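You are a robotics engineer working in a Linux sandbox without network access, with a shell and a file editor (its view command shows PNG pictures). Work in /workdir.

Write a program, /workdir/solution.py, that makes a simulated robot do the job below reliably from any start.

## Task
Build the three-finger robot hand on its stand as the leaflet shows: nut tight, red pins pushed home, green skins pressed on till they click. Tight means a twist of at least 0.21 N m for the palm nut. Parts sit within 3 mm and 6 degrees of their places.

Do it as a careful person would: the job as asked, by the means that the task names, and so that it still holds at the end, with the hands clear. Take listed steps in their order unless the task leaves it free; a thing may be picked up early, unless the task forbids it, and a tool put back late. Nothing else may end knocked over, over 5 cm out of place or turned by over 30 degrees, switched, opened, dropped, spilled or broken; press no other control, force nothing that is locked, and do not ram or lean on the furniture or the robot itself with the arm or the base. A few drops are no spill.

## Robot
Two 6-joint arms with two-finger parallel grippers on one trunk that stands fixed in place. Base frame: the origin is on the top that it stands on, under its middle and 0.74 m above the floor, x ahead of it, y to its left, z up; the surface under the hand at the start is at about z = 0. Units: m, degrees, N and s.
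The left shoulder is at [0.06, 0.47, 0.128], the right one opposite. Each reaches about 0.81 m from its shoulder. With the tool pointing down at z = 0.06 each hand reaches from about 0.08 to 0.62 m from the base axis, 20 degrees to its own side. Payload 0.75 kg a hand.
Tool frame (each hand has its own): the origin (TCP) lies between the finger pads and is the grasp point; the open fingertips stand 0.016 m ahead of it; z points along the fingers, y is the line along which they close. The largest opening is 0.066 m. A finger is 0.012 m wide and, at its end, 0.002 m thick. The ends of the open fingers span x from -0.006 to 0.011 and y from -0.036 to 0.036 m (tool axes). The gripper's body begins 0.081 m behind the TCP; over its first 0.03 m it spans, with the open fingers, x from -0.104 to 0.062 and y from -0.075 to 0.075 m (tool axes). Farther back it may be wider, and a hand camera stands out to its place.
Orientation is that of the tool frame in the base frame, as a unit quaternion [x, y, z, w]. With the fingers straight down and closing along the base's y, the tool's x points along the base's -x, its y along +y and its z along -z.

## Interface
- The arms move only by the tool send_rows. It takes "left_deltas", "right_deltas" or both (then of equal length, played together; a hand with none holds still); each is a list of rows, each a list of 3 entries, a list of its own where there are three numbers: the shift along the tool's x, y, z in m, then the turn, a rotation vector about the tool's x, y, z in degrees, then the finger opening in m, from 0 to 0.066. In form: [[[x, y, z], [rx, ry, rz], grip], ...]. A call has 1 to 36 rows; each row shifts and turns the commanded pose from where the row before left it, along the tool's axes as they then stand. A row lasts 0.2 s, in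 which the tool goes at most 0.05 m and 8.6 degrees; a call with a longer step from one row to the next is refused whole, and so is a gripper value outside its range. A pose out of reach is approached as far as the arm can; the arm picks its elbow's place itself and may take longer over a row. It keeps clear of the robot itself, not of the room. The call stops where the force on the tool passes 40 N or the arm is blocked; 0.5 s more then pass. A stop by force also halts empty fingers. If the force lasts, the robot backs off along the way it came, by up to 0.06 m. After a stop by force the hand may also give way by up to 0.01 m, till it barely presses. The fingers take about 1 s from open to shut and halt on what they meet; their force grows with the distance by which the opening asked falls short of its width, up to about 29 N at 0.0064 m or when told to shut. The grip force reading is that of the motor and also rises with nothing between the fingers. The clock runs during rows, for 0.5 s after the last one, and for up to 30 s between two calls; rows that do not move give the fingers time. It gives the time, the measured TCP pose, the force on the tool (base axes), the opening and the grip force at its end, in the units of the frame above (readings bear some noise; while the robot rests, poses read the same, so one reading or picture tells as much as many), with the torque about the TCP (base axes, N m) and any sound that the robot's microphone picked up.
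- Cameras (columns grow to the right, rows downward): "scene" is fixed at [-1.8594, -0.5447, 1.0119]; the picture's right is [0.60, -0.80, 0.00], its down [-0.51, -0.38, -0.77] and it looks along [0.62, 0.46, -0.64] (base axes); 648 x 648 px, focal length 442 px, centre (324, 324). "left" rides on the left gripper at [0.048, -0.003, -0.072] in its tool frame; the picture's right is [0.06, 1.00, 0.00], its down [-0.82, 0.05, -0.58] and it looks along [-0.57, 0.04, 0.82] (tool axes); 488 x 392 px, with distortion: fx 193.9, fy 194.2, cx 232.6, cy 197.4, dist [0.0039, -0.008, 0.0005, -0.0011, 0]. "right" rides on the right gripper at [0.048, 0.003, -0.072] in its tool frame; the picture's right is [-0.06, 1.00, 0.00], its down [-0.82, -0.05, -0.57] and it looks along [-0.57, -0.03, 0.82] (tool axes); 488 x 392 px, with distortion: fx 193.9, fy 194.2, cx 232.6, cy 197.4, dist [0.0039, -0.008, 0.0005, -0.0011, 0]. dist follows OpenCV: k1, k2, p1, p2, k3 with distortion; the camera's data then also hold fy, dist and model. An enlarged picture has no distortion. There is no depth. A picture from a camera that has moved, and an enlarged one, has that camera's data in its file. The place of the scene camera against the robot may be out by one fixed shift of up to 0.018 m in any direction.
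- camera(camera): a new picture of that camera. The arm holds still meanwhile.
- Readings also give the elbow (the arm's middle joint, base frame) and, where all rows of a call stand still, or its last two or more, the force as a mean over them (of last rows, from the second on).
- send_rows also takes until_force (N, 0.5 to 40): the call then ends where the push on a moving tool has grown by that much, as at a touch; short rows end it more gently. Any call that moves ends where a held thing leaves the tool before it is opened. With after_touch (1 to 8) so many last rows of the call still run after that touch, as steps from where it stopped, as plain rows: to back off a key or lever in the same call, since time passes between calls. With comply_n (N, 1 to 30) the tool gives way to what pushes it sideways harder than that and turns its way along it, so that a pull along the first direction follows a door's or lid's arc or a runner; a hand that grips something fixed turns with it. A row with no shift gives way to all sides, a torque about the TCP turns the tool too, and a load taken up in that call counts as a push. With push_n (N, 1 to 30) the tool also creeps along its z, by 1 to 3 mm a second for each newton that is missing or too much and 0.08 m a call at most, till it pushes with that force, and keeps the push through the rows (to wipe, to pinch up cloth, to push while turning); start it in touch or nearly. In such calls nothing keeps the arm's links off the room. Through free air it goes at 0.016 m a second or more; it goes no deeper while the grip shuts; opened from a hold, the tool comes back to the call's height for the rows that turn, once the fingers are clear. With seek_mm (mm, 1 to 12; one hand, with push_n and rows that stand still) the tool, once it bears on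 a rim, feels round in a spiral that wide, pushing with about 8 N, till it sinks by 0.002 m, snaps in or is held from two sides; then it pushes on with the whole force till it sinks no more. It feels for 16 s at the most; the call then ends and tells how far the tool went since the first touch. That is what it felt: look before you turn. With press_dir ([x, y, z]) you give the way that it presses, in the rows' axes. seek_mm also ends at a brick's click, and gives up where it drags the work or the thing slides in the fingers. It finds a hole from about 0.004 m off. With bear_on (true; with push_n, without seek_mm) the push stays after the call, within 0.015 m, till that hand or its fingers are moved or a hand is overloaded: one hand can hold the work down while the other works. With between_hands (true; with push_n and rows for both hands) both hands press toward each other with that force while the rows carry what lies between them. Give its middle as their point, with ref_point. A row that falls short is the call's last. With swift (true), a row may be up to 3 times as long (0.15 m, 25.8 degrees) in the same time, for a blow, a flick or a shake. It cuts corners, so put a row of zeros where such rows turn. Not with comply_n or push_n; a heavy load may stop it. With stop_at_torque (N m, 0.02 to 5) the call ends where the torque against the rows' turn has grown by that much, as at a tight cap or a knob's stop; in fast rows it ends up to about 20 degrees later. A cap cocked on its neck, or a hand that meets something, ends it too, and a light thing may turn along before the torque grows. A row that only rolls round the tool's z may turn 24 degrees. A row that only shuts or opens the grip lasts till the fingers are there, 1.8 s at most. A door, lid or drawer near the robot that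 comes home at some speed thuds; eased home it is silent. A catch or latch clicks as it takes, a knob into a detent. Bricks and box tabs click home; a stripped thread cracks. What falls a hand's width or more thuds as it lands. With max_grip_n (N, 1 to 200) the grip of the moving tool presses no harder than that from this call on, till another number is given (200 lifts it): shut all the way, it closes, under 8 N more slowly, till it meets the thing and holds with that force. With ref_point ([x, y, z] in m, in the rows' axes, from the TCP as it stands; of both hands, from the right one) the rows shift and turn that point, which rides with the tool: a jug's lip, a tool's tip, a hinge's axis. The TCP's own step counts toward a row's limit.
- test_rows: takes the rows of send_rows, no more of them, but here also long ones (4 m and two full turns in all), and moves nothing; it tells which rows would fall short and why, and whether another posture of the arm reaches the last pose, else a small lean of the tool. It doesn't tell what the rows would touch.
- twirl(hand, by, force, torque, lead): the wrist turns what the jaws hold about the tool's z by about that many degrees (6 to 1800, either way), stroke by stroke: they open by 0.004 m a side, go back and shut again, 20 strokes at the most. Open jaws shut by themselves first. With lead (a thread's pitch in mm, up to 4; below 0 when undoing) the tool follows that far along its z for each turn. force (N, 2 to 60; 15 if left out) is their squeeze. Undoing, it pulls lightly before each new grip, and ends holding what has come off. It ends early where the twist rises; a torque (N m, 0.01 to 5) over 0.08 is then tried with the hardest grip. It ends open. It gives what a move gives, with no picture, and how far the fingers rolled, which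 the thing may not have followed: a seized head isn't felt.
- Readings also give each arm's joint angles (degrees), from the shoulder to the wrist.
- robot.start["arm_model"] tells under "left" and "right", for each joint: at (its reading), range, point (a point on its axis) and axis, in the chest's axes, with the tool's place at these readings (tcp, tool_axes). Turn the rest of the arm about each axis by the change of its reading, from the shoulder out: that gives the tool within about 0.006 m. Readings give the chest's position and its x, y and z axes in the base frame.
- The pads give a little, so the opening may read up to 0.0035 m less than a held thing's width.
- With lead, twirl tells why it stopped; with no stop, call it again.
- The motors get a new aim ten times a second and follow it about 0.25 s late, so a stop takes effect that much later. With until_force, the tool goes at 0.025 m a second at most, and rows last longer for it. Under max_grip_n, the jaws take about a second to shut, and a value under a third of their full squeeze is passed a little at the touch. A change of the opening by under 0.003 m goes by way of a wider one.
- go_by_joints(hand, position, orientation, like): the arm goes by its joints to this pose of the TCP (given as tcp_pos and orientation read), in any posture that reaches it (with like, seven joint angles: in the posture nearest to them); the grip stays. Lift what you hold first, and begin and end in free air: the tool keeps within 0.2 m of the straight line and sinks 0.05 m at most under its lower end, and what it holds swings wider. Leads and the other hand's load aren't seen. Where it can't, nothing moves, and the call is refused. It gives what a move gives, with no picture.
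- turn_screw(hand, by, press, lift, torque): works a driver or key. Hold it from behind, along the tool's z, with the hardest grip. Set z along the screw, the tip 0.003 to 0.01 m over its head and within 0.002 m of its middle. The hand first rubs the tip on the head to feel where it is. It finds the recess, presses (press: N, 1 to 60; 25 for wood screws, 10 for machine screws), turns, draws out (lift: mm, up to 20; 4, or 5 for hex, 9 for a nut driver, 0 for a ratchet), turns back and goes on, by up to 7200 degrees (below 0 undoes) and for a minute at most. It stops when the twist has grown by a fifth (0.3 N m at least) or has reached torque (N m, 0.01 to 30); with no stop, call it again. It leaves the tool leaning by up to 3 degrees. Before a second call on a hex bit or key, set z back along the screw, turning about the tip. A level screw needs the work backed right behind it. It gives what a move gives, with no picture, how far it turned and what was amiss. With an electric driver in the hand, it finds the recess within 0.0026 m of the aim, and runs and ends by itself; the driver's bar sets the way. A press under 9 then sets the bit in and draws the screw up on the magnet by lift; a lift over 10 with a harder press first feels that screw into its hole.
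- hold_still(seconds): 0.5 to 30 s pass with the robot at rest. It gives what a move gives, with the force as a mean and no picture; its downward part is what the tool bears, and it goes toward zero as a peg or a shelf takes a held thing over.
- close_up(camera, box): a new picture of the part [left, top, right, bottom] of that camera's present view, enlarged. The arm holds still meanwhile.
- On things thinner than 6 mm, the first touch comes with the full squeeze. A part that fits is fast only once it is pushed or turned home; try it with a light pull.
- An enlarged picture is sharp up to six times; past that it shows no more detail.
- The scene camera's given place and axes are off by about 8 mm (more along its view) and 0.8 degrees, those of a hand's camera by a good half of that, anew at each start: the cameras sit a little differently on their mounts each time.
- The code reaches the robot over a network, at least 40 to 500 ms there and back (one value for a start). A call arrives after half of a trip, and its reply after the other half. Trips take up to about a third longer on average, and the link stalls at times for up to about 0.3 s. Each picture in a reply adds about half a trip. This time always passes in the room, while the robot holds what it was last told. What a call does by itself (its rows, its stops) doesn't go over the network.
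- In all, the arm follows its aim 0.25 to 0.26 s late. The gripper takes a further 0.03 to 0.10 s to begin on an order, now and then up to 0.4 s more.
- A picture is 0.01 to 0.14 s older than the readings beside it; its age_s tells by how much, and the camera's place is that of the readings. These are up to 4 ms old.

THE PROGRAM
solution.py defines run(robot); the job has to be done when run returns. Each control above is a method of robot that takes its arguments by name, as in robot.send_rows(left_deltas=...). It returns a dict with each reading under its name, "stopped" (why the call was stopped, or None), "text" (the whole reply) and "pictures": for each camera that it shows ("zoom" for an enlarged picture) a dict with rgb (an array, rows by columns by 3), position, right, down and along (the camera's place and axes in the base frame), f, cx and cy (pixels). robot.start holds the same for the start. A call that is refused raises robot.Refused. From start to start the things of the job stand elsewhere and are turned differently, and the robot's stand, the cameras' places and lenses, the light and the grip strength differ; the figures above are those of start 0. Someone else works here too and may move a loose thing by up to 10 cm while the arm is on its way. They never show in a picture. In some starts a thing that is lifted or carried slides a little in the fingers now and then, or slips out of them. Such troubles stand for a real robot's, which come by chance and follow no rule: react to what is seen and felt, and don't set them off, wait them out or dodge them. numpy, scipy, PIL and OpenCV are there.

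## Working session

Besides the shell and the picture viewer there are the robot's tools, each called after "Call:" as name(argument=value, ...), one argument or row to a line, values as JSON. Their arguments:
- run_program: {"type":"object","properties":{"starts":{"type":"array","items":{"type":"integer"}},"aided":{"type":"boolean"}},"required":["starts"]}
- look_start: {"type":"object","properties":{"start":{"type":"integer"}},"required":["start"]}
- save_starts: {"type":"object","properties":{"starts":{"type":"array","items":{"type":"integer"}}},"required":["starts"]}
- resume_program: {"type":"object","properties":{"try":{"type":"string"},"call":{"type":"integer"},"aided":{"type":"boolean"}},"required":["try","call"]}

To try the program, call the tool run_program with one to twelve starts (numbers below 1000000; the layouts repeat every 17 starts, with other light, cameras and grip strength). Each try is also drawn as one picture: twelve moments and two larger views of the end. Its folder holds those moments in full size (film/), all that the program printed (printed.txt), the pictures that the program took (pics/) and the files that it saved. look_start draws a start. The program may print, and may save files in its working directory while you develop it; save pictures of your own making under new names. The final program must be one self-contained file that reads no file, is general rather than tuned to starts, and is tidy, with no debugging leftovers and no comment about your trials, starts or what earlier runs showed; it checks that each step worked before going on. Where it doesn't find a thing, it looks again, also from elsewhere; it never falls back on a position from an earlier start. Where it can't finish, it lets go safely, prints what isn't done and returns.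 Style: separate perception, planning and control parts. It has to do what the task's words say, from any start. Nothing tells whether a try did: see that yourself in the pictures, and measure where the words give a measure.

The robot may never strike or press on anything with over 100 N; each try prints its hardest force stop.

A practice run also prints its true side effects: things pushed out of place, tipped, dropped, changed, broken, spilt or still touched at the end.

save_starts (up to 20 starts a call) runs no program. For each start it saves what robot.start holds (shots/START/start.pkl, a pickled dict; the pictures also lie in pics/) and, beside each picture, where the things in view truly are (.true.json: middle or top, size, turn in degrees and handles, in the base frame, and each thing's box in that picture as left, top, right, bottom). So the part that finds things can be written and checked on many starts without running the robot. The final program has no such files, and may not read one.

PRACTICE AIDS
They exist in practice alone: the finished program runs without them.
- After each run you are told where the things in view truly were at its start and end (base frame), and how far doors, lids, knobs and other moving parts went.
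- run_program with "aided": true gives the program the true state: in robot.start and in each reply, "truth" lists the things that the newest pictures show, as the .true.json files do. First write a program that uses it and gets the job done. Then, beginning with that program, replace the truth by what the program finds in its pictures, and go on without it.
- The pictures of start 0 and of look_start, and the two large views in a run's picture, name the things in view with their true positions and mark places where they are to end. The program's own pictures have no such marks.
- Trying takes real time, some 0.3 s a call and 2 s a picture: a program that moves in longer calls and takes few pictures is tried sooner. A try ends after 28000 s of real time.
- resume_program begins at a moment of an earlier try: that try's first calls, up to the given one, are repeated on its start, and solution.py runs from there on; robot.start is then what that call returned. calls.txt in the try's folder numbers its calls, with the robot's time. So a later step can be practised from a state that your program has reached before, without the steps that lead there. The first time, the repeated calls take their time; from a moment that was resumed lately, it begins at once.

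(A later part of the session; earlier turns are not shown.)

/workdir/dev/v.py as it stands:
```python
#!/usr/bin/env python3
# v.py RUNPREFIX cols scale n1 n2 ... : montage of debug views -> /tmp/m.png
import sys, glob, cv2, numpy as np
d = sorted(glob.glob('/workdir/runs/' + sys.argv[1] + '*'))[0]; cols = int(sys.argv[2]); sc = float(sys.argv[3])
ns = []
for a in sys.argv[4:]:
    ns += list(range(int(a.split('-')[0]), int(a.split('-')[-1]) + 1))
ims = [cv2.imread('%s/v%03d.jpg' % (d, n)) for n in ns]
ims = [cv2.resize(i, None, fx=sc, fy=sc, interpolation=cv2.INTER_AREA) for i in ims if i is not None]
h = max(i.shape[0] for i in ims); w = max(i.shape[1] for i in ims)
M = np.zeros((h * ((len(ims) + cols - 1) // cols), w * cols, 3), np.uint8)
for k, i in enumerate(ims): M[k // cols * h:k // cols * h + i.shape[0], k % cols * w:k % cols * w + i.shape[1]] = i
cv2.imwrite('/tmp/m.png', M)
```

```bash
cd /workdir && cat src/c_vision.py; sed -n 95,270p src/a_geometry.py
```

```text
# ======================================================================================
# Perception: pictures and fitting shapes to them
# ======================================================================================

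class Picture:
    """One undistorted picture of a hand camera."""

    def __init__(self, data):
        rgb = np.ascontiguousarray(data["rgb"])
        self.f = float(data["f"])
        self.centre = np.array([data["cx"], data["cy"]], float) - 0.5
        if data.get("dist") is not None:
            lens = np.array([[self.f, 0, self.centre[0]], [0, data.get("fy", self.f), self.centre[1]], [0, 0, 1]])
            ideal = np.array([[self.f, 0, self.centre[0]], [0, self.f, self.centre[1]], [0, 0, 1]])
            maps = cv2.initUndistortRectifyMap(lens, np.array(data["dist"], float), None, ideal, rgb.shape[1::-1], cv2.CV_32F)
            rgb = cv2.remap(rgb, *maps, cv2.INTER_CUBIC, borderMode=cv2.BORDER_REPLICATE)
        self.rgb = rgb
        self.size = np.array(rgb.shape[1::-1])
        self.tones = cv2.GaussianBlur(np.sqrt(rgb.astype(np.float32) + 12) * 16, (0, 0), 0.7)
        self.grain = max(float(np.median(np.linalg.norm(np.diff(self.tones, axis=1), axis=2))), 0.25)

    def project(self, points):
        return self.centre + self.f * points[..., :2] / np.maximum(points[..., 2:], 1.0)

    def rays(self, pixels):
        pixels = (np.asarray(pixels, float) - self.centre) / self.f
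        return np.concatenate([pixels, np.ones_like(pixels[..., :1])], axis=-1)

    def holds(self, pixels, margin=3):
        return ((pixels > margin) & (pixels < self.size - 1 - margin)).all(axis=-1)

    def sample(self, image, pixels):
        pixels = np.asarray(pixels, np.float32)
        return cv2.remap(image, pixels[..., 0], pixels[..., 1], cv2.INTER_LINEAR, borderMode=cv2.BORDER_REPLICATE)

    def tinted(self, hue):
        """1 where the picture has this strong colour, else 0."""
        hsv = cv2.cvtColor(cv2.GaussianBlur(self.rgb.astype(np.float32) / 255, (0, 0), 1.0), cv2.COLOR_RGB2HSV)
        return ((np.abs(wrap(hsv[..., 0] - hue)) < 17) & (hsv[..., 1] > 0.42) & (hsv[..., 2] > 0.08)).astype(np.uint8)

    def contrast(self, pixels, normals, reach):
        """How strong an edge lies across each normal, in grains, at whole pixels up to the reach."""
        steps = np.arange(-reach - 1, reach + 2)
        line = pixels[:, None] + normals[:, None] * steps[None, :, None]
        along = (normals[:, ::-1] * (1, -1))[:, None]
        tones = sum(self.sample(self.tones, line + along * side) for side in (-1.5, 0, 1.5)) / 3
        return np.linalg.norm(tones[:, 2:] - tones[:, :-2], axis=2) / (2 * self.grain)

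    def crossings(self, pixels, normals, reach):
        """The edges along each normal: their distances and how far each can be trusted."""
        strength = self.contrast(pixels, normals, reach + 1)
        before, here, after = strength[:, :-2], strength[:, 1:-1], strength[:, 2:]
        peak = (here >= before) & (here > after)
        distance = np.arange(-reach, reach + 1) + 0.5 * (before - after) / np.minimum(before - 2 * here + after, -1e-6)
        trust = np.clip((here - 1.0) / 2.5, 0, 1) * np.sqrt(here / np.maximum(here.max(1, keepdims=True), 1e-6))
        return distance, np.where(peak, trust, 0)


def visible_edges(shape, pose, blockers=()):
    """Edge points and tangents of the posed shape that the camera sees, in the shape's frame."""
    points, tangents = shape.edges(inverse(pose)[:3, 3])
    seen = carry(pose, points)
    keep = (seen[:, 2] > 15) & (np.abs(seen[:, :2]) < 1.4 * seen[:, 2:]).all(1)
    for other, other_pose in blockers:
        back = inverse(other_pose)
        keep[keep] = ~other.hides(carry(back, seen[keep]), back[:3, 3], grown=0.4)
    return points[keep], tangents[keep]


def edges_in(picture, pose, points, tangents):
    """Those edge points that lie in the picture, with their pixels and normals there."""
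    seen = carry(pose, points)
    pixels = picture.project(seen)
    along = picture.project(seen + 0.1 * tangents @ pose[:3, :3].T) - pixels
    keep = picture.holds(pixels) & (np.linalg.norm(along, axis=1) > 0.012 * picture.f / seen[:, 2])
    return points[keep], pixels[keep], unit(along[keep])[:, ::-1] * (1, -1)


class Fit:
    """A shape's pose in the camera's frame, with the share of its edges that the pictures bear out."""

    def __init__(self, pose, score=0.0, count=0, doubt=None):
        self.pose, self.score, self.count, self.doubt = pose, score, count, doubt

    def evidence(self):
        """How unlikely it is that so many edges fit by chance."""
        return (self.score - 0.35) * np.sqrt(self.count)


def colour_share(kind, pose, picture):
    """How much of a posed part shows its colour where it should."""
    hue, bottom, top = kind.colour
    points, middle = kind.shape.surface(), np.array([0, 0, (bottom + top) / 2])
    points = points[(points[:, 2] > bottom) & (points[:, 2] < top)]
    points = points[~kind.shape.hides(points, inverse(pose)[:3, 3])]
    pixels = picture.project(carry(pose, middle + 0.85 * (points - middle)))
    return picture.sample(picture.tinted(hue), pixels[None]).mean() if len(points) else 0.0


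def fit_shape(shape, guess, picture, leeway, reaches, about=None, blockers=(), start=None):
    """Moves a shape onto the edges in a picture, seeking them within each reach in turn.

    leeway: how far the guess may be out, along and about the axes of the frame `about`.
    """
    about = guess if about is None else about
    local = inverse(about) @ guess
    state = np.zeros(6) if start is None else offset_of(inverse(about) @ start @ inverse(local))
    stiffness = np.diag(1 / np.square(np.asarray(leeway, float)))
    pose = about @ frame(state[:3], state[3:]) @ local
    for reach in reaches:
        points, pixels, normals = edges_in(picture, pose, *visible_edges(shape, pose, blockers))
        if len(points) < 12:
            return Fit(pose)
        distance, trust = picture.crossings(pixels, normals, reach)
        for width in np.linspace(0.6, 0.35, 4) * reach:
            seen = carry(pose, points)
            errors = distance - ((picture.project(seen) - pixels) * normals).sum(1)[:, None]
            weights = trust * np.exp(-0.5 * np.square(errors / width))
            best = (np.arange(len(points)), weights.argmax(1))
            error, weight = errors[best], weights[best] / (2.0 * width) ** 2
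            slope = np.c_[normals, -(normals * seen[:, :2]).sum(1) / seen[:, 2]] * picture.f / seen[:, 2:]
            slope, arm = slope @ about[:3, :3], carry(inverse(about), seen) - state[:3]
            jacobian = np.c_[slope, np.radians(np.cross(arm, slope))]
            system = stiffness + jacobian.T @ (jacobian * weight[:, None])
            state = state + np.linalg.solve(system, jacobian.T @ (weight * error) - stiffness @ state)
            pose = about @ frame(state[:3], state[3:]) @ local
    agreed = np.minimum(2 * trust[best], 1) * (np.abs(error) < 1.0)
    return Fit(pose, agreed.mean(), len(agreed), np.linalg.inv(system))


def fits_from(starts, shape, guess, picture, leeways, about, blockers):
    """Fits from each start under each leeway; a later, looser leeway has to fit clearly better to score as much."""
    for rank, leeway in enumerate(np.atleast_2d(leeways)):
        reaches = [reach for reach in (24, 16, 9, 6, 4, 2, 2) if reach <= max(4 * leeway[3:5].max(), 9)]
        for start in starts:
            fit = fit_shape(shape, guess, picture, leeway, reaches, about, blockers, start)
            fit.score -= 0.04 * rank
            yield fit


def polish(shape, fit, picture, camera, blockers, rounds=16):
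    """The best fit that turns up when this one is shaken out of its rut again and again."""
    random = np.random.default_rng(0)
    for _ in range(rounds):
        middle = inverse(camera) @ shape.middle(camera @ fit.pose)
        shaken = shift(*unit(middle[:3, 3]) * random.normal(0, 8)) @ middle @ frame(turn=random.normal(0, 6, 3))
        other = fit_shape(shape, shaken @ inverse(middle) @ fit.pose, picture, (6, 6, 8, 8, 8, 8), (9, 6, 4, 2, 2), shaken, blockers)
        if other.evidence() > fit.evidence() and carry(camera @ other.pose, shape.surface())[:, 2].min() > -5:
            fit = other
    return fit


def slide_onto(shape, guess, picture, reach, blockers=(), tries=3):
    """Poses at which the shape, slid across the picture by up to reach pixels, lies best on its edges."""
    points, pixels, normals = edges_in(picture, guess, *visible_edges(shape, guess, blockers))
    if len(points) < 12:
        return [guess]
    every = max(1, len(points) // 400)
    pixels, normals = pixels[::every], normals[::every]
    span = int(reach * 1.42) + 2
    strength = np.clip((picture.contrast(pixels, normals, span) - 1.0) / 4, 0, 1).astype(np.float32)
    strength = cv2.GaussianBlur(strength, (7, 1), 1.5)
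    grid = np.stack(np.meshgrid(*[np.arange(-reach, reach + 1)] * 2), axis=-1)
    index = np.rint(grid.reshape(-1, 2) @ normals.T).astype(int) + span
    votes = strength[np.arange(len(pixels)), index].mean(1).reshape(grid.shape[:2]).astype(np.float32)
    peaks = np.argwhere(votes >= cv2.dilate(votes, np.ones((7, 7))))
    peaks = sorted(peaks, key=lambda peak: -votes[tuple(peak)])[:tries]
    depth = carry(guess, points)[:, 2].mean()
    return [shift(*(grid[tuple(peak)] * depth / picture.f)) @ guess for peak in peaks
            if votes[tuple(peak)] > 0.7 * votes[tuple(peaks[0])]]


def edge_maps(picture, slack):
    """For eight directions, how near each pixel lies to an edge that runs across that direction."""
    dx, dy = (cv2.Sobel(picture.tones, cv2.CV_32F, *order, scale=0.125) for order in ((1, 0), (0, 1)))
    xx, xy, yy = (dx * dx).sum(2), (dx * dy).sum(2), (dy * dy).sum(2)
    direction = 0.5 * np.arctan2(2 * xy, xx - yy)
    strength = np.clip((np.sqrt(xx + yy) / picture.grain - 1.0) / 4, 0, 1)
    disc = cv2.getStructuringElement(cv2.MORPH_ELLIPSE, (2 * slack - 1, 2 * slack - 1))
    maps = []
    for angle in np.arange(8) * np.pi / 8:
        aligned = strength * np.clip((np.cos(2 * (direction - angle)) - 0.6) / 0.25, 0, 1)
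        near = cv2.GaussianBlur(cv2.dilate(aligned.astype(np.float32), disc), (0, 0), 0.6 * slack)
        maps.append(np.pad(near - 0.7 * cv2.blur(near, (12 * slack + 1,) * 2), 1))
    return np.array(maps)


def unexplained(picture, camera, height, blockers):
    """The pixels where the blockers neither show an edge nor hide what stands this high over the bench."""
    free = np.ones(picture.size[::-1], np.uint8)
    pixels = np.stack(np.meshgrid(*[np.arange(2, n, 4) for n in picture.size]), axis=-1)
    rays = picture.rays(pixels).reshape(-1, 3)
    level = rays * ((camera[2, 3] - height) / np.maximum(-rays @ camera[2, :3], 0.1))[:, None]
    for other, pose in blockers:
        hidden = other.hides(carry(inverse(pose), level), inverse(pose)[:3, 3], grown=1.0)
        free &= cv2.resize(hidden.reshape(pixels.shape[:2]).astype(np.uint8), tuple(picture.size)) == 0
        seen = carry(pose, visible_edges(other, pose)[0])
        for pixel, depth in zip(picture.project(seen), seen[:, 2]):
            cv2.circle(free, tuple(np.rint(pixel).astype(int).tolist()), int(2 + 1.5 * picture.f / depth), 0, -1)
    return free


def scan_for(shape, poses, camera, picture, reach, blockers=(), slack=3, colour=()):
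    """The places for a shape that rests in one of these poses, slid over the bench by up to reach; best first."""
    back, found = inverse(camera), []
    free = unexplained(picture, camera, carry(poses[0], shape.surface())[:, 2].min() + 12, blockers)
    step = slack * carry(back, poses[0][:3, 3])[2] / picture.f
    if colour:
        patches = cv2.morphologyEx(picture.tinted(colour[0]) & free, cv2.MORPH_OPEN, np.ones((2 * slack - 1,) * 2))
        beside = np.minimum(cv2.distanceTransform(1 - patches, cv2.DIST_L2, 3), 1000) * np.float32(step / slack)
    maps = edge_maps(picture, slack) * np.pad(free, 1)
    line = np.arange(-int(reach / step), int(reach / step) + 1) * step
    slides = np.stack(np.meshgrid(line, line, [0.0]), axis=-1)[:, :, 0]
    for pose in poses:
        points, tangents = shape.edges(inverse(back @ pose)[:3, 3])
        every = max(1, len(points) // (250 if len(poses) < 20 else 70))
        seen, tangents = carry(back @ pose, points[::every]), tangents[::every] @ (back @ pose)[:3, :3].T
        along = picture.project(seen + 0.1 * tangents) - picture.project(seen)
        sector = np.rint(np.arctan2(-along[:, 0], along[:, 1]) * 8 / np.pi).astype(int) % 8
        votes = np.ones(slides.shape[:2], np.float32)
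        if colour:
            votes *= picture.sample(beside, picture.project(carry(back, slides + carry(pose, (0, 0, np.mean(colour[1:])))))) < 6
        moved = seen.astype(np.float32) + (slides[votes > 0] @ back[:3, :3].T).astype(np.float32)[:, None]
        pixels = np.clip(picture.project(moved) + 1.5, 0, picture.size + 1).astype(int)
        votes[votes > 0] = maps[sector, pixels[..., 1], pixels[..., 0]].mean(1) * np.sqrt(len(points))
        peaks = np.argwhere((votes > 0) & (votes >= cv2.dilate(votes, np.ones((5, 5)))))
        found += [(votes[i, j], shift(*slides[i, j]) @ pose) for i, j in peaks[np.argsort(-votes[tuple(peaks.T)])[:5]]]
    return [pose for _, pose in sorted(found, key=lambda entry: -entry[0])]


def distinct(shape, poses, apart, count):
    """The first so many poses that are apart from those before them, by a distance or by an angle."""
    kept, middle = [], np.r_[shape.middle(np.eye(4))[:3, 3], 1]
    for pose in poses:
        if len(kept) < count and all(np.linalg.norm((pose - other) @ middle) > apart[0]
                                     or np.linalg.norm(turn_of(inverse(other) @ pose)) > apart[1] for other in kept):
            kept.append(pose)
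    return kept


def find_mount(picture, gap, nominal):
    """Where the camera truly sits on the hand, from the outlines of the dark fingers in its picture."""
    outlines, tool = make_finger_outlines(gap), inverse(nominal)
    points, pixels, normals = edges_in(picture, tool, *visible_edges(outlines, tool))
    inside = np.c_[np.full(len(points), 1.0), np.sign(points[:, 1]) * (gap / 2 + 6), np.zeros(len(points))]
    normals *= np.sign(((pixels - picture.project(carry(tool, inside))) * normals).sum(1, keepdims=True))
    shifts = np.stack(np.meshgrid(*[np.arange(-n, n + 0.1, 1.0) for n in (9, 9, 18)]), axis=-1).reshape(-1, 3)
    pixels = picture.project(carry(tool, points)[None] + shifts[:, None])
    light = np.log(cv2.GaussianBlur(picture.rgb.astype(np.float32).mean(2), (0, 0), 1.0) + 10)
    step = picture.sample(light, pixels + 2 * normals) - picture.sample(light, pixels - 2 * normals)
    guess = shift(*shifts[np.clip(step, -0.3, 1.0).mean(1).argmax()]) @ tool
    return inverse(fit_shape(outlines, guess, picture, (3, 3, 3, 0.3, 0.3, 0.3), (3, 2, 2)).pose)
        creases[:, 0] += pose[:3, 3]
        rounds = other.rounds.copy()
        rounds[:, 0], rounds[:, 1] = carry(pose, rounds[:, 0]), rounds[:, 1] @ turn.T
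        self.creases = np.concatenate([self.creases, creases])
        self.fillets = np.concatenate([self.fillets, other.fillets])
        self.rounds = np.concatenate([self.rounds, rounds])
        for normals, offsets, centre, radius, windows in other.solids:
            normals, windows = normals @ turn.T, [(back @ inverse(pose), half) for back, half in windows]
            self.solids.append((normals, offsets + normals @ pose[:3, 3], carry(pose, centre), radius, windows))
        return self

    def bulk(self):
        """The same solids without any edges."""
        shape = Shape()
        shape.solids = self.solids
        return shape

    def surface(self):
        """Points along the creases and all over the round faces."""
        base, axis, radius = self.rounds[:, 0], self.rounds[:, 1], self.rounds[:, 2, :1]
        out = radius * unit(np.cross(axis, (1, 0.01, 0.001)))
        rings = [base + np.cos(angle) * out + np.sin(angle) * np.cross(axis, out) for angle in np.arange(8) * np.pi / 4]
        return np.concatenate([self.creases[:, 0]] + rings)

    def middle(self, pose):
        """A level frame in the middle of the shape when it has this pose."""
        points = self.surface()
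        return shift(*carry(pose, (points.min(0) + points.max(0)) / 2))

    def _crease(self, points, tangents, one, other, fillet):
        rows = np.stack(np.broadcast_arrays(points, tangents, one, other), axis=1)
        self.creases = np.concatenate([self.creases, rows])
        self.fillets = np.concatenate([self.fillets, np.full(len(rows), float(fillet))])

    def line(self, start, end, one, other, spacing=SPACING, fillet=0.0):
        start, end = np.asarray(start, float), np.asarray(end, float)
        length = np.linalg.norm(end - start)
        count = max(1, int(round((length - 1.5) / spacing)))
        margin = min(0.75 / length, 0.4)
        along = margin + (1 - 2 * margin) * (np.arange(count) + 0.5) / count
        self._crease(start + along[:, None] * (end - start), unit(end - start), unit(one), unit(other), fillet)
        return self

    def rim(self, length, width, z, spacing=SPACING):
        """A rectangular outline on a face that looks up."""
        corners = [(sx * length / 2, sy * width / 2, z) for sx, sy in ((1, 1), (-1, 1), (-1, -1), (1, -1))]
        for i in range(4):
            self.line(corners[i - 1], corners[i], (0, 0, 1), (0, 0, 1), spacing)
        return self

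    def ring(self, radius, z, one=(0, 1), other=(0, 1), spacing=SPACING, fillet=0.0):
        """A circle about z; the faces' normals are given by their radial and axial part."""
        count = max(20, int(2 * np.pi * radius / spacing))
        angle = (np.arange(count) + 0.5) * 2 * np.pi / count
        out = np.stack([np.cos(angle), np.sin(angle), 0 * angle], axis=1)
        up = np.array([0.0, 0.0, 1.0])
        faces = [out * face[0] + up * face[1] for face in (one, other)]
        self._crease(out * radius + up * z, np.cross(up, out), *faces, fillet)
        return self

    def box(self, length, width, bottom, top, spacing=SPACING, fillet=0.0):
        """A block whose upright edges may be rounded."""
        half = np.array([length, width, top - bottom]) / 2
        centre = np.array([0, 0, (bottom + top) / 2])
        axes = np.eye(3)
        for i in range(3):
            j, k = (i + 1) % 3, (i + 2) % 3
            for one in (axes[j], -axes[j]):
                for other in (axes[k], -axes[k]):
                    middle, reach = centre + (one + other) * half, axes[i] * (half - fillet * (i < 2))
                    self.line(middle - reach, middle + reach, one, other, spacing, fillet * (i == 2))
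        normals = np.vstack([axes, -axes])
        self.solids.append((normals, normals @ centre + np.tile(half, 2), centre, np.linalg.norm(half), []))
        return self

    def prism(self, outline, width):
        """The edges of an outline in x and z that is drawn out along y."""
        corners, side = np.insert(np.array(outline, float), 1, 0, axis=1), np.array([0, width / 2, 0])
        faces = np.cross(side, corners - np.roll(corners, 1, axis=0))
        for i, corner in enumerate(corners):
            self.line(corners[i - 1] - side, corners[i - 1] + side, faces[i - 1], faces[i])
            for y in (side, -side):
                self.line(corners[i - 1] + y, corner + y, faces[i], y)
        return self

    def hull(self, corners):
        """A solid round these corners that shows no edges of its own."""
        corners = np.asarray(corners, float)
        planes = np.unique(ConvexHull(corners).equations.round(6), axis=0)
        centre = corners.mean(0)
        self.solids.append((planes[:, :3], -planes[:, 3], centre, np.linalg.norm(corners - centre, axis=1).max(), []))
        return self

    def turned(self, profile, spacing=SPACING, fillet=0.0):
        """A convex body about z, from its (radius, z) corners, bottom to top."""
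        profile = np.array([(0, profile[0][1])] + list(profile) + [(0, profile[-1][1])], float)
        steps = np.diff(profile, axis=0)
        lengths = np.linalg.norm(steps, axis=1)
        faces = unit(np.stack([steps[:, 1], -steps[:, 0]], axis=1))
        angle = np.arange(16) * np.pi / 8
        normals, offsets = [(0, 0, -1), (0, 0, 1)], [-profile[0, 1], profile[-1, 1]]
        for i in range(1, len(steps)):
            if lengths[i] > 0 and lengths[i - 1] > 0 and faces[i] @ faces[i - 1] < 0.8:
                self.ring(*profile[i], faces[i - 1], faces[i], spacing, fillet)
            if i == len(steps) - 1:
                break
            count = max(1, int(round(lengths[i] / spacing)))
            for radius, z in profile[i] + steps[i] * ((np.arange(count) + 0.5) / count)[:, None]:
                row = [[(0, 0, z), (0, 0, 1), (radius, *faces[i])]]
                self.rounds = np.concatenate([self.rounds, row])
            normals += [(faces[i][0] * np.cos(a), faces[i][0] * np.sin(a), faces[i][1]) for a in angle]
            offsets += [faces[i] @ (profile[i] * (0.98, 1))] * len(angle)
        centre = np.array([0, 0, (profile[0, 1] + profile[-1, 1]) / 2])
        radius = np.linalg.norm(profile - (0, centre[2]), axis=1).max()
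        self.solids.append((np.array(normals, float), np.array(offsets), centre, radius, []))
        return self

    def window(self, pose, length, width, bottom, top):
        """A rectangular opening right through the solid that was added last."""
        self.solids[-1][4].append((inverse(pose), np.array([length, width]) / 2))
        return self.add(Shape().rim(length, width, bottom).rim(length, width, top), pose)

    def edges(self, eye):
        """Points and tangents of the creases and outlines that the eye sees."""
        corner, tangent, one, other = self.creases.transpose(1, 0, 2)
        sight = unit(eye - corner)
        faces = np.stack([(sight * one).sum(1), (sight * other).sum(1)])
        facing = faces.max(0) > 0.03
        grazing = unit(np.cross(tangent, sight))
        grazing *= np.sign((grazing * (one + other)).sum(1, keepdims=True))
        bulge = np.where(faces.min(0)[:, None] > 0.03, unit(one + other), grazing)
        rounded = corner + (bulge - one - other) * self.fillets[:, None]
        points, tangents = [rounded[facing]], [tangent[facing]]
        corners = [corner[facing]]
        base, axis, (radius, radial, axial) = self.rounds[:, 0], self.rounds[:, 1], self.rounds[:, 2].T
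        height = ((eye - base) * axis).sum(1)
        aside = eye - base - axis * height[:, None]
        cosine = (radius - axial * height / np.maximum(radial, 1e-6)) / np.maximum(np.linalg.norm(aside, axis=1), 1e-6)
        real = np.abs(cosine) < 1
        sine = np.sqrt(np.maximum(1 - cosine ** 2, 0))
        for side in (1, -1):
            out = unit(aside) * cosine[:, None] + np.cross(axis, unit(aside)) * (side * sine)[:, None]
            point = base + out * radius[:, None]
            points.append(point[real])
            corners.append(point[real])
            tangents.append(unit(np.cross(out * radial[:, None] + axis * axial[:, None], eye - point))[real])
        shown = ~self.hides(np.concatenate(corners), eye)
        return np.concatenate(points)[shown], np.concatenate(tangents)[shown]

    def clearance(self, points):
        """Roughly how far the nearest of the points stays from the solids, up to 30 mm."""
        least = 30.0
        for normals, offsets, centre, radius, _ in self.solids:
            near = points[np.square(points - centre).sum(1) < (radius + max(least, 0)) ** 2]
            least = (near @ normals.T - offsets).max(1).min(initial=least)
        return least

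    def hides(self, points, eye, grown=-0.12):
        """Which of the points the solids hide from the eye."""
        hidden = np.zeros(len(points), bool)
        rays = eye - points
        span = np.maximum((rays ** 2).sum(1), 1e-9)
        for normals, offsets, centre, radius, windows in self.solids:
            nearest = np.clip(((centre - points) * rays).sum(1) / span, 0, 1)
            miss = np.linalg.norm(points + rays * nearest[:, None] - centre, axis=1)
            near = np.flatnonzero((miss < radius + max(grown, 0)) & ~hidden)
            if len(near):
                room, rate = offsets + grown - points[near] @ normals.T, rays[near] @ normals.T
                reach = room / np.where(np.abs(rate) < 1e-9, 1e-9, rate)
                enter = np.where(rate <= -1e-9, reach, 0).max(1)
                leave = np.where(rate > -1e-9, reach, 1).min(1)
                hidden[near] = enter < leave
                for back, half in windows:
                    ends = carry(back, points[near] + rays[near] * np.clip([enter, leave], 0, 1)[..., None])
                    hidden[near] &= (np.abs(ends[..., :2]) > half - grown).any(axis=(0, 2))
        return hidden
```

```bash
cd /workdir && for f in runs/0*/log.txt; do n=$(grep -c "^PART nut 4 lost" $f); [ $n -gt 0 ] && echo "$f $n $(grep -c '^DROP' $f)"; done | head -50; for s in 174 178 179 180 181 182 183; do grep -E "^(PART nut|SPOT|DROP nut|  TRUE.*nut)" runs/031_start$s/log.txt | awk '/PART nut/{f=1} f' | grep -E "^(SPOT|  TRUE)" | head -5 | cut -c1-120 | sed "s/^/$s /"; done
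```

```text
runs/027_start130/log.txt 1 7
runs/027_start131/log.txt 1 7
runs/027_start132/log.txt 1 7
runs/027_start133/log.txt 1 7
runs/027_start134/log.txt 1 7
runs/027_start135/log.txt 1 6
runs/027_start136/log.txt 1 7
runs/027_start137/log.txt 1 7
runs/027_start138/log.txt 1 7
runs/027_start139/log.txt 1 7
runs/027_start140/log.txt 2 7
runs/027_start141/log.txt 1 7
runs/029_start155/log.txt 12 5
runs/029_start156/log.txt 12 5
runs/029_start158/log.txt 12 4
runs/029_start161/log.txt 12 4
runs/030_start164/log.txt 3 7
runs/030_start166/log.txt 1 5
runs/030_start170/log.txt 3 7
runs/030_start172/log.txt 1 7
runs/031_start174/log.txt 2 11
runs/031_start175/log.txt 2 11
runs/031_start176/log.txt 2 10
runs/031_start177/log.txt 3 11
runs/031_start178/log.txt 4 11
runs/031_start179/log.txt 6 9
runs/031_start180/log.txt 4 11
runs/031_start181/log.txt 2 9
runs/031_start182/log.txt 3 9
runs/031_start183/log.txt 7 11
174   TRUE palm nut [161. 141.  14.] -95.0 0
174 SPOT v079 score 1.00 n 97 [174.23 148.68  16.58] lean 0 looks 1 2.0s
174   TRUE palm nut [158. 182.  14.] 115.0 180
174 SPOT v090 score 0.92 n 97 [170.71 189.04  14.68] lean 0 looks 1 2.0s
174 SPOT v265 score 0.92 n 86 [ 169.84 -199.59   42.83] lean 3 looks 1 13.9s
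178   TRUE palm nut [185. 142.  14.] -131.0 180
178 SPOT v077 score 0.86 n 117 [176.11 139.11  13.27] lean 0 looks 1 2.1s
178   TRUE palm nut [146. 165.  18.] -140.0 160
178 SPOT v088 score 0.86 n 121 [136.98 162.15  17.39] lean 18 looks 1 1.9s
178 SPOT v203 score 0.00 n 0 [119.35  12.89 267.65] lean 135 looks 0 0.3s
179   TRUE palm nut [124. 161.  17.] -104.0 26
179 SPOT v079 score 0.98 n 124 [128.7  164.93  17.12] lean 25 looks 1 1.6s
179   TRUE palm nut [ 83. 153.  14.] -115.0 180
179 SPOT v090 score 0.88 n 97 [ 87.75 155.7   13.  ] lean 2 looks 1 1.9s
179 SPOT v186 score 0.57 n 49 [186.72 -15.52  63.9 ] lean 20 looks 2 2.7s
180   TRUE palm nut [185. 152.  14.] -51.0 180
180 SPOT v076 score 0.90 n 97 [178.13 148.85  12.78] lean 0 looks 1 1.5s
180 SPOT v087 score 0.63 n 122 [133.68 137.42  16.75] lean 19 looks 1 1.7s
180 SPOT v091 score 0.63 n 122 [133.7  137.59  16.83] lean 19 looks 1 1.5s
180 SPOT v095 score 0.65 n 122 [133.29 137.55  16.37] lean 19 looks 1 1.4s
181   TRUE palm nut [130. 173.  14.] 116.0 180
181 SPOT v086 score 0.90 n 97 [132.74 177.07  14.24] lean 0 looks 1 2.0s
181   TRUE palm nut [ 96. 107.  14.] 152.0 0
181 SPOT v097 score 0.94 n 118 [ 99.89 110.82  15.81] lean 0 looks 1 1.8s
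181 SPOT v125 score 0.83 n 266 [ 280.91 -128.03    6.91] lean 88 looks 1 14.6s
182   TRUE palm nut [116. 124.  14.] -30.0 180
182 SPOT v081 score 0.90 n 118 [116.64 126.14  13.26] lean 0 looks 1 2.1s
182 SPOT v093 score 0.88 n 123 [148.41 145.32  16.18] lean 19 looks 1 1.8s
182 SPOT v105 score 0.88 n 122 [148.63 145.93  16.39] lean 19 looks 1 2.2s
182 SPOT v287 score 0.76 n 250 [ 234.08 -142.54    7.7 ] lean 90 looks 2 20.4s
183   TRUE palm nut [145. 150.  14.] -90.0 0
183 SPOT v072 score 0.98 n 97 [147.09 152.01  15.4 ] lean 0 looks 1 2.0s
183   TRUE palm nut [131. 187.  14.] 130.0 180
183 SPOT v080 score 0.89 n 97 [132.63 189.37  13.09] lean 0 looks 1 1.9s
183 SPOT v107 score 0.67 n 39 [171.76 -37.84  50.59] lean 114 looks 1 3.2s
```

```bash
cd /workdir && python3 dev/drops.py 027 | grep -E " nut " | cut -c1-120; python3 dev/drops.py 029 | grep -E " nut " | cut -c1-120; grep -l -i "nut" runs/0{1,2}*/printed.txt | head -40 | while read f; do echo "$f: $(grep -i nut $f | head -2 | tr '\n' ';' | cut -c1-130)"; done; python3 dev/v.py 031_start174 3 0.6 79 80 90 91 92 93 2>&1 | tail -1; ls runs/031_start174 | head -5
```

```text
155 nut way tilt 13 | FAIL 282s | stand 197. -37. | [180 19 62] -94.0 0
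156 nut over tilt 22 | FAIL 311s | stand 140. -11. | [138 2 83] -91.0 40
158 nut low tilt 19 | FAIL 280s | stand 192. -32. | [141 108 21] -179.0 90
161 nut low tilt 13 | FAIL 292s | stand 168. -11. | [139 94 7] 52.0 180
runs/016_start2/printed.txt: EXC Trouble('the nut is not in its place');
runs/023_start10/printed.txt: nut: it is not on the stud;nut: it was not home;
runs/023_start11/printed.txt: Giving up (it sticks short of its seat). Not done: cover, nut, link, link, link, pin, pin, pin, core, core, core, skin, skin, skin
runs/023_start13/printed.txt: Giving up (it is not to be seen in the fingers). Not done: cover, nut, link, link, link, pin, pin, pin, core, core, core, skin, sk
runs/023_start16/printed.txt: nut: it is not on the stud;nut: it was not home;
runs/023_start7/printed.txt: Giving up (it was not seated). Not done: cover, nut, link, link, link, pin, pin, pin, core, core, core, skin, skin, skin;
runs/023_start9/printed.txt: Giving up (a move was stopped: stopped in row 10 (left hand): the force on the tool passed its limit at 49 N (the readings are fro
runs/026_start100/printed.txt: Giving up (the stand had to be found anew). Not done: cover, nut, link, link, link, pin, pin, pin, core, core, core, skin, skin, s
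runs/029_start155/printed.txt: nut/way:FAIL link/low:ok pin/way:FAIL core/way:ok skin/low:FAIL;
runs/029_start156/printed.txt: nut/over:FAIL link/low:ok pin/low:ok core/low:FAIL skin/way:ok;
runs/029_start158/printed.txt: nut/low:FAIL link/low:ok pin/over:FAIL core/way:FAIL;
runs/029_start161/printed.txt: nut/low:FAIL link/-:FAIL link/low:ok pin/low:ok core/low:FAIL;
calls.txt
ck_00_60.bin
ck_01_179.bin
ck_02_212.bin
ck_03_273.binTraceback (most recent call last):
  File "/workdir/dev/drops.py", line 21, in <module>
    print(d[-3:], c.split('\n')[0][5:], '|', r.group(1).split(':')[1] + ' ' + r.group(2) if r else 'none', '| stand', end and end.group(1)[:9], '|', '; '.join(true)); print('       ', '; '.join(ev[:5]))
                                             ~~~~~~~~~~~~~~~~~~~~~^^^
IndexError: list index out of range
```

View /tmp/m.png

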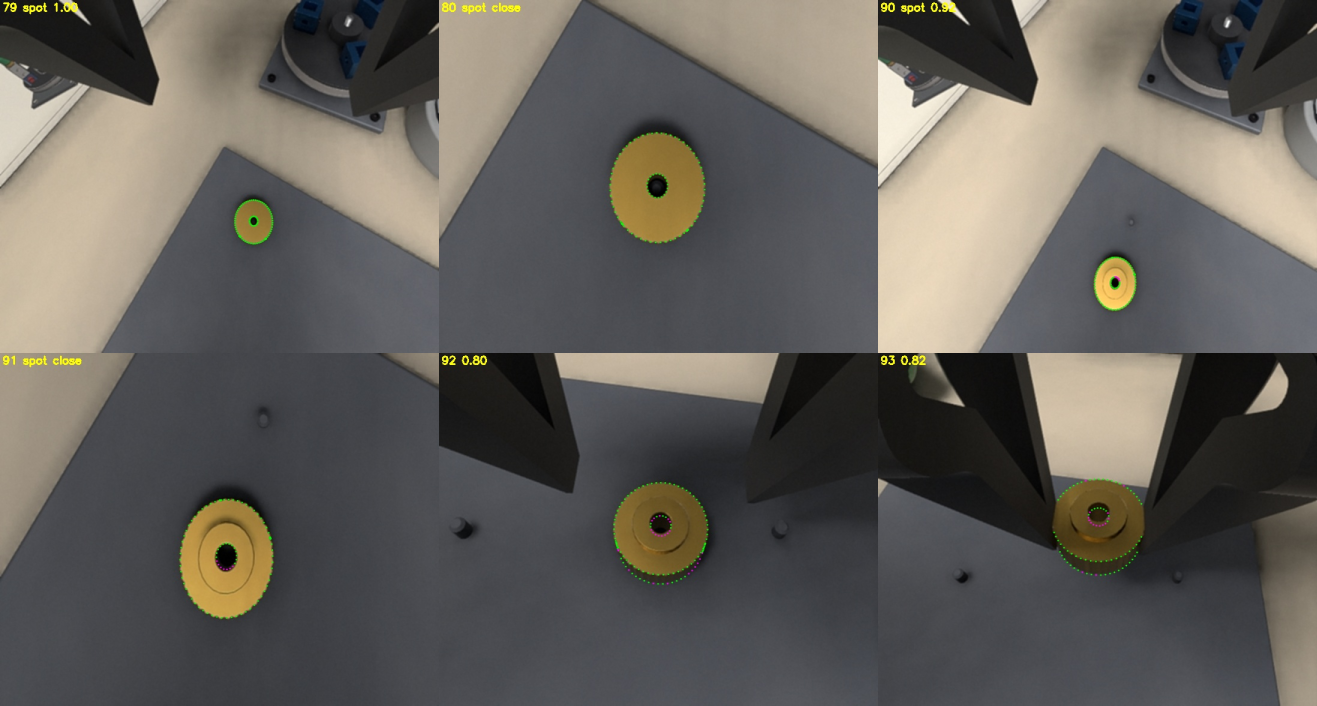

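```bash
cd /workdir && for s in 130 131 132 133 134 135 136 137 138 139 140 141; do grep -E "^(DROP|  TRUE|SPOT|RESULT)" runs/027_start$s/log.txt | grep -A3 "^DROP nut" | cut -c1-100 | tr '\n' '|'; echo; done
```

```text
DROP nut h 42 tilt 19|  TRUE palm nut [127. 141.  17.] -100.0 29|SPOT v024 score 0.58 n 70 [200.86  26.55  17.37] lean 90 looks 4 5.9s|SPOT v026 score 0.55 n 72 [197.36  31.58  21.9 ] lean 94 looks 4 4.7s|
DROP nut h 29 tilt 0|  TRUE palm nut [151. 148.  14.] -90.0 0|SPOT v023 score 1.00 n 97 [149.51 151.19  16.99] lean 0 looks 1 5.1s|RESULT nut OK 92s []|
DROP nut h 48 tilt 0|  TRUE palm nut [146. 150.  14.] -91.0 0|SPOT v019 score 0.88 n 81 [146.85 153.63  18.1 ] lean 0 looks 1 3.6s|RESULT nut OK 84s []|
DROP nut h 31 tilt 24|  TRUE palm nut [168. 151.  17.] -89.0 22|SPOT v025 score 0.51 n 86 [213.6  238.09  19.2 ] lean 96 looks 4 7.9s|SPOT v027 score 0.59 n 81 [164.24 149.81  11.89] lean 0 looks 4 6.1s|
DROP nut h 32 tilt 15|  TRUE palm nut [135. 138.  17.] -84.0 27|SPOT v018 score 0.46 n 106 [132.67  35.4   19.21] lean 80 looks 4 8.8s|SPOT v020 score 0.61 n 122 [117.54  23.74  21.94] lean 94 looks 4 7.4s|
DROP nut h 48 tilt 25|  TRUE palm nut [206. 144.  16.] -91.0 19|SPOT v022 score 0.65 n 103 [202.13 149.81  11.5 ] lean 2 looks 4 8.1s|SPOT v024 score 0.52 n 70 [243.28  41.33  16.53] lean 86 looks 4 6.6s|
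DROP nut h 31 tilt 14|  TRUE palm nut [133. 147.  17.] -95.0 28|SPOT v018 score 0.45 n 84 [103.58 198.13  19.67] lean 90 looks 4 9.1s|SPOT v020 score 0.43 n 106 [212.6   20.98  23.85] lean 79 looks 4 6.6s|
DROP nut h 51 tilt 28|  TRUE palm nut [170. 155.  17.] -89.0 25|SPOT v018 score 0.47 n 92 [218.07 204.57  19.93] lean 79 looks 4 8.6s|SPOT v020 score 0.90 n 124 [166.02 155.65  16.25] lean 23 looks 1 5.7s|
DROP nut h 43 tilt 0|  TRUE palm nut [142. 131.  14.] -93.0 0|SPOT v018 score 1.00 n 81 [142.32 135.85  16.44] lean 0 looks 1 4.5s|RESULT nut OK 89s []|
DROP nut h 41 tilt 0|  TRUE palm nut [165. 135.  14.] -94.0 0|SPOT v018 score 1.00 n 97 [164.4  140.81  16.68] lean 0 looks 1 5.8s|RESULT nut OK 84s []|
DROP nut h 50 tilt 15|  TRUE palm nut [164. 132.  17.] -107.0 26|SPOT v018 score 0.56 n 97 [178.62 137.92  11.98] lean 0 looks 4 8.4s|SPOT v020 score 0.47 n 106 [185.97  30.79  22.9 ] lean 78 looks 4 7.3s|
DROP nut h 30 tilt 18|  TRUE palm nut [138. 120.  17.] -100.0 23|SPOT v022 score 0.52 n 70 [142.82 124.62  20.24] lean 90 looks 4 7.5s|SPOT v024 score 0.54 n 95 [136.59 118.99  11.22] lean 0 looks 4 5.2s|
```

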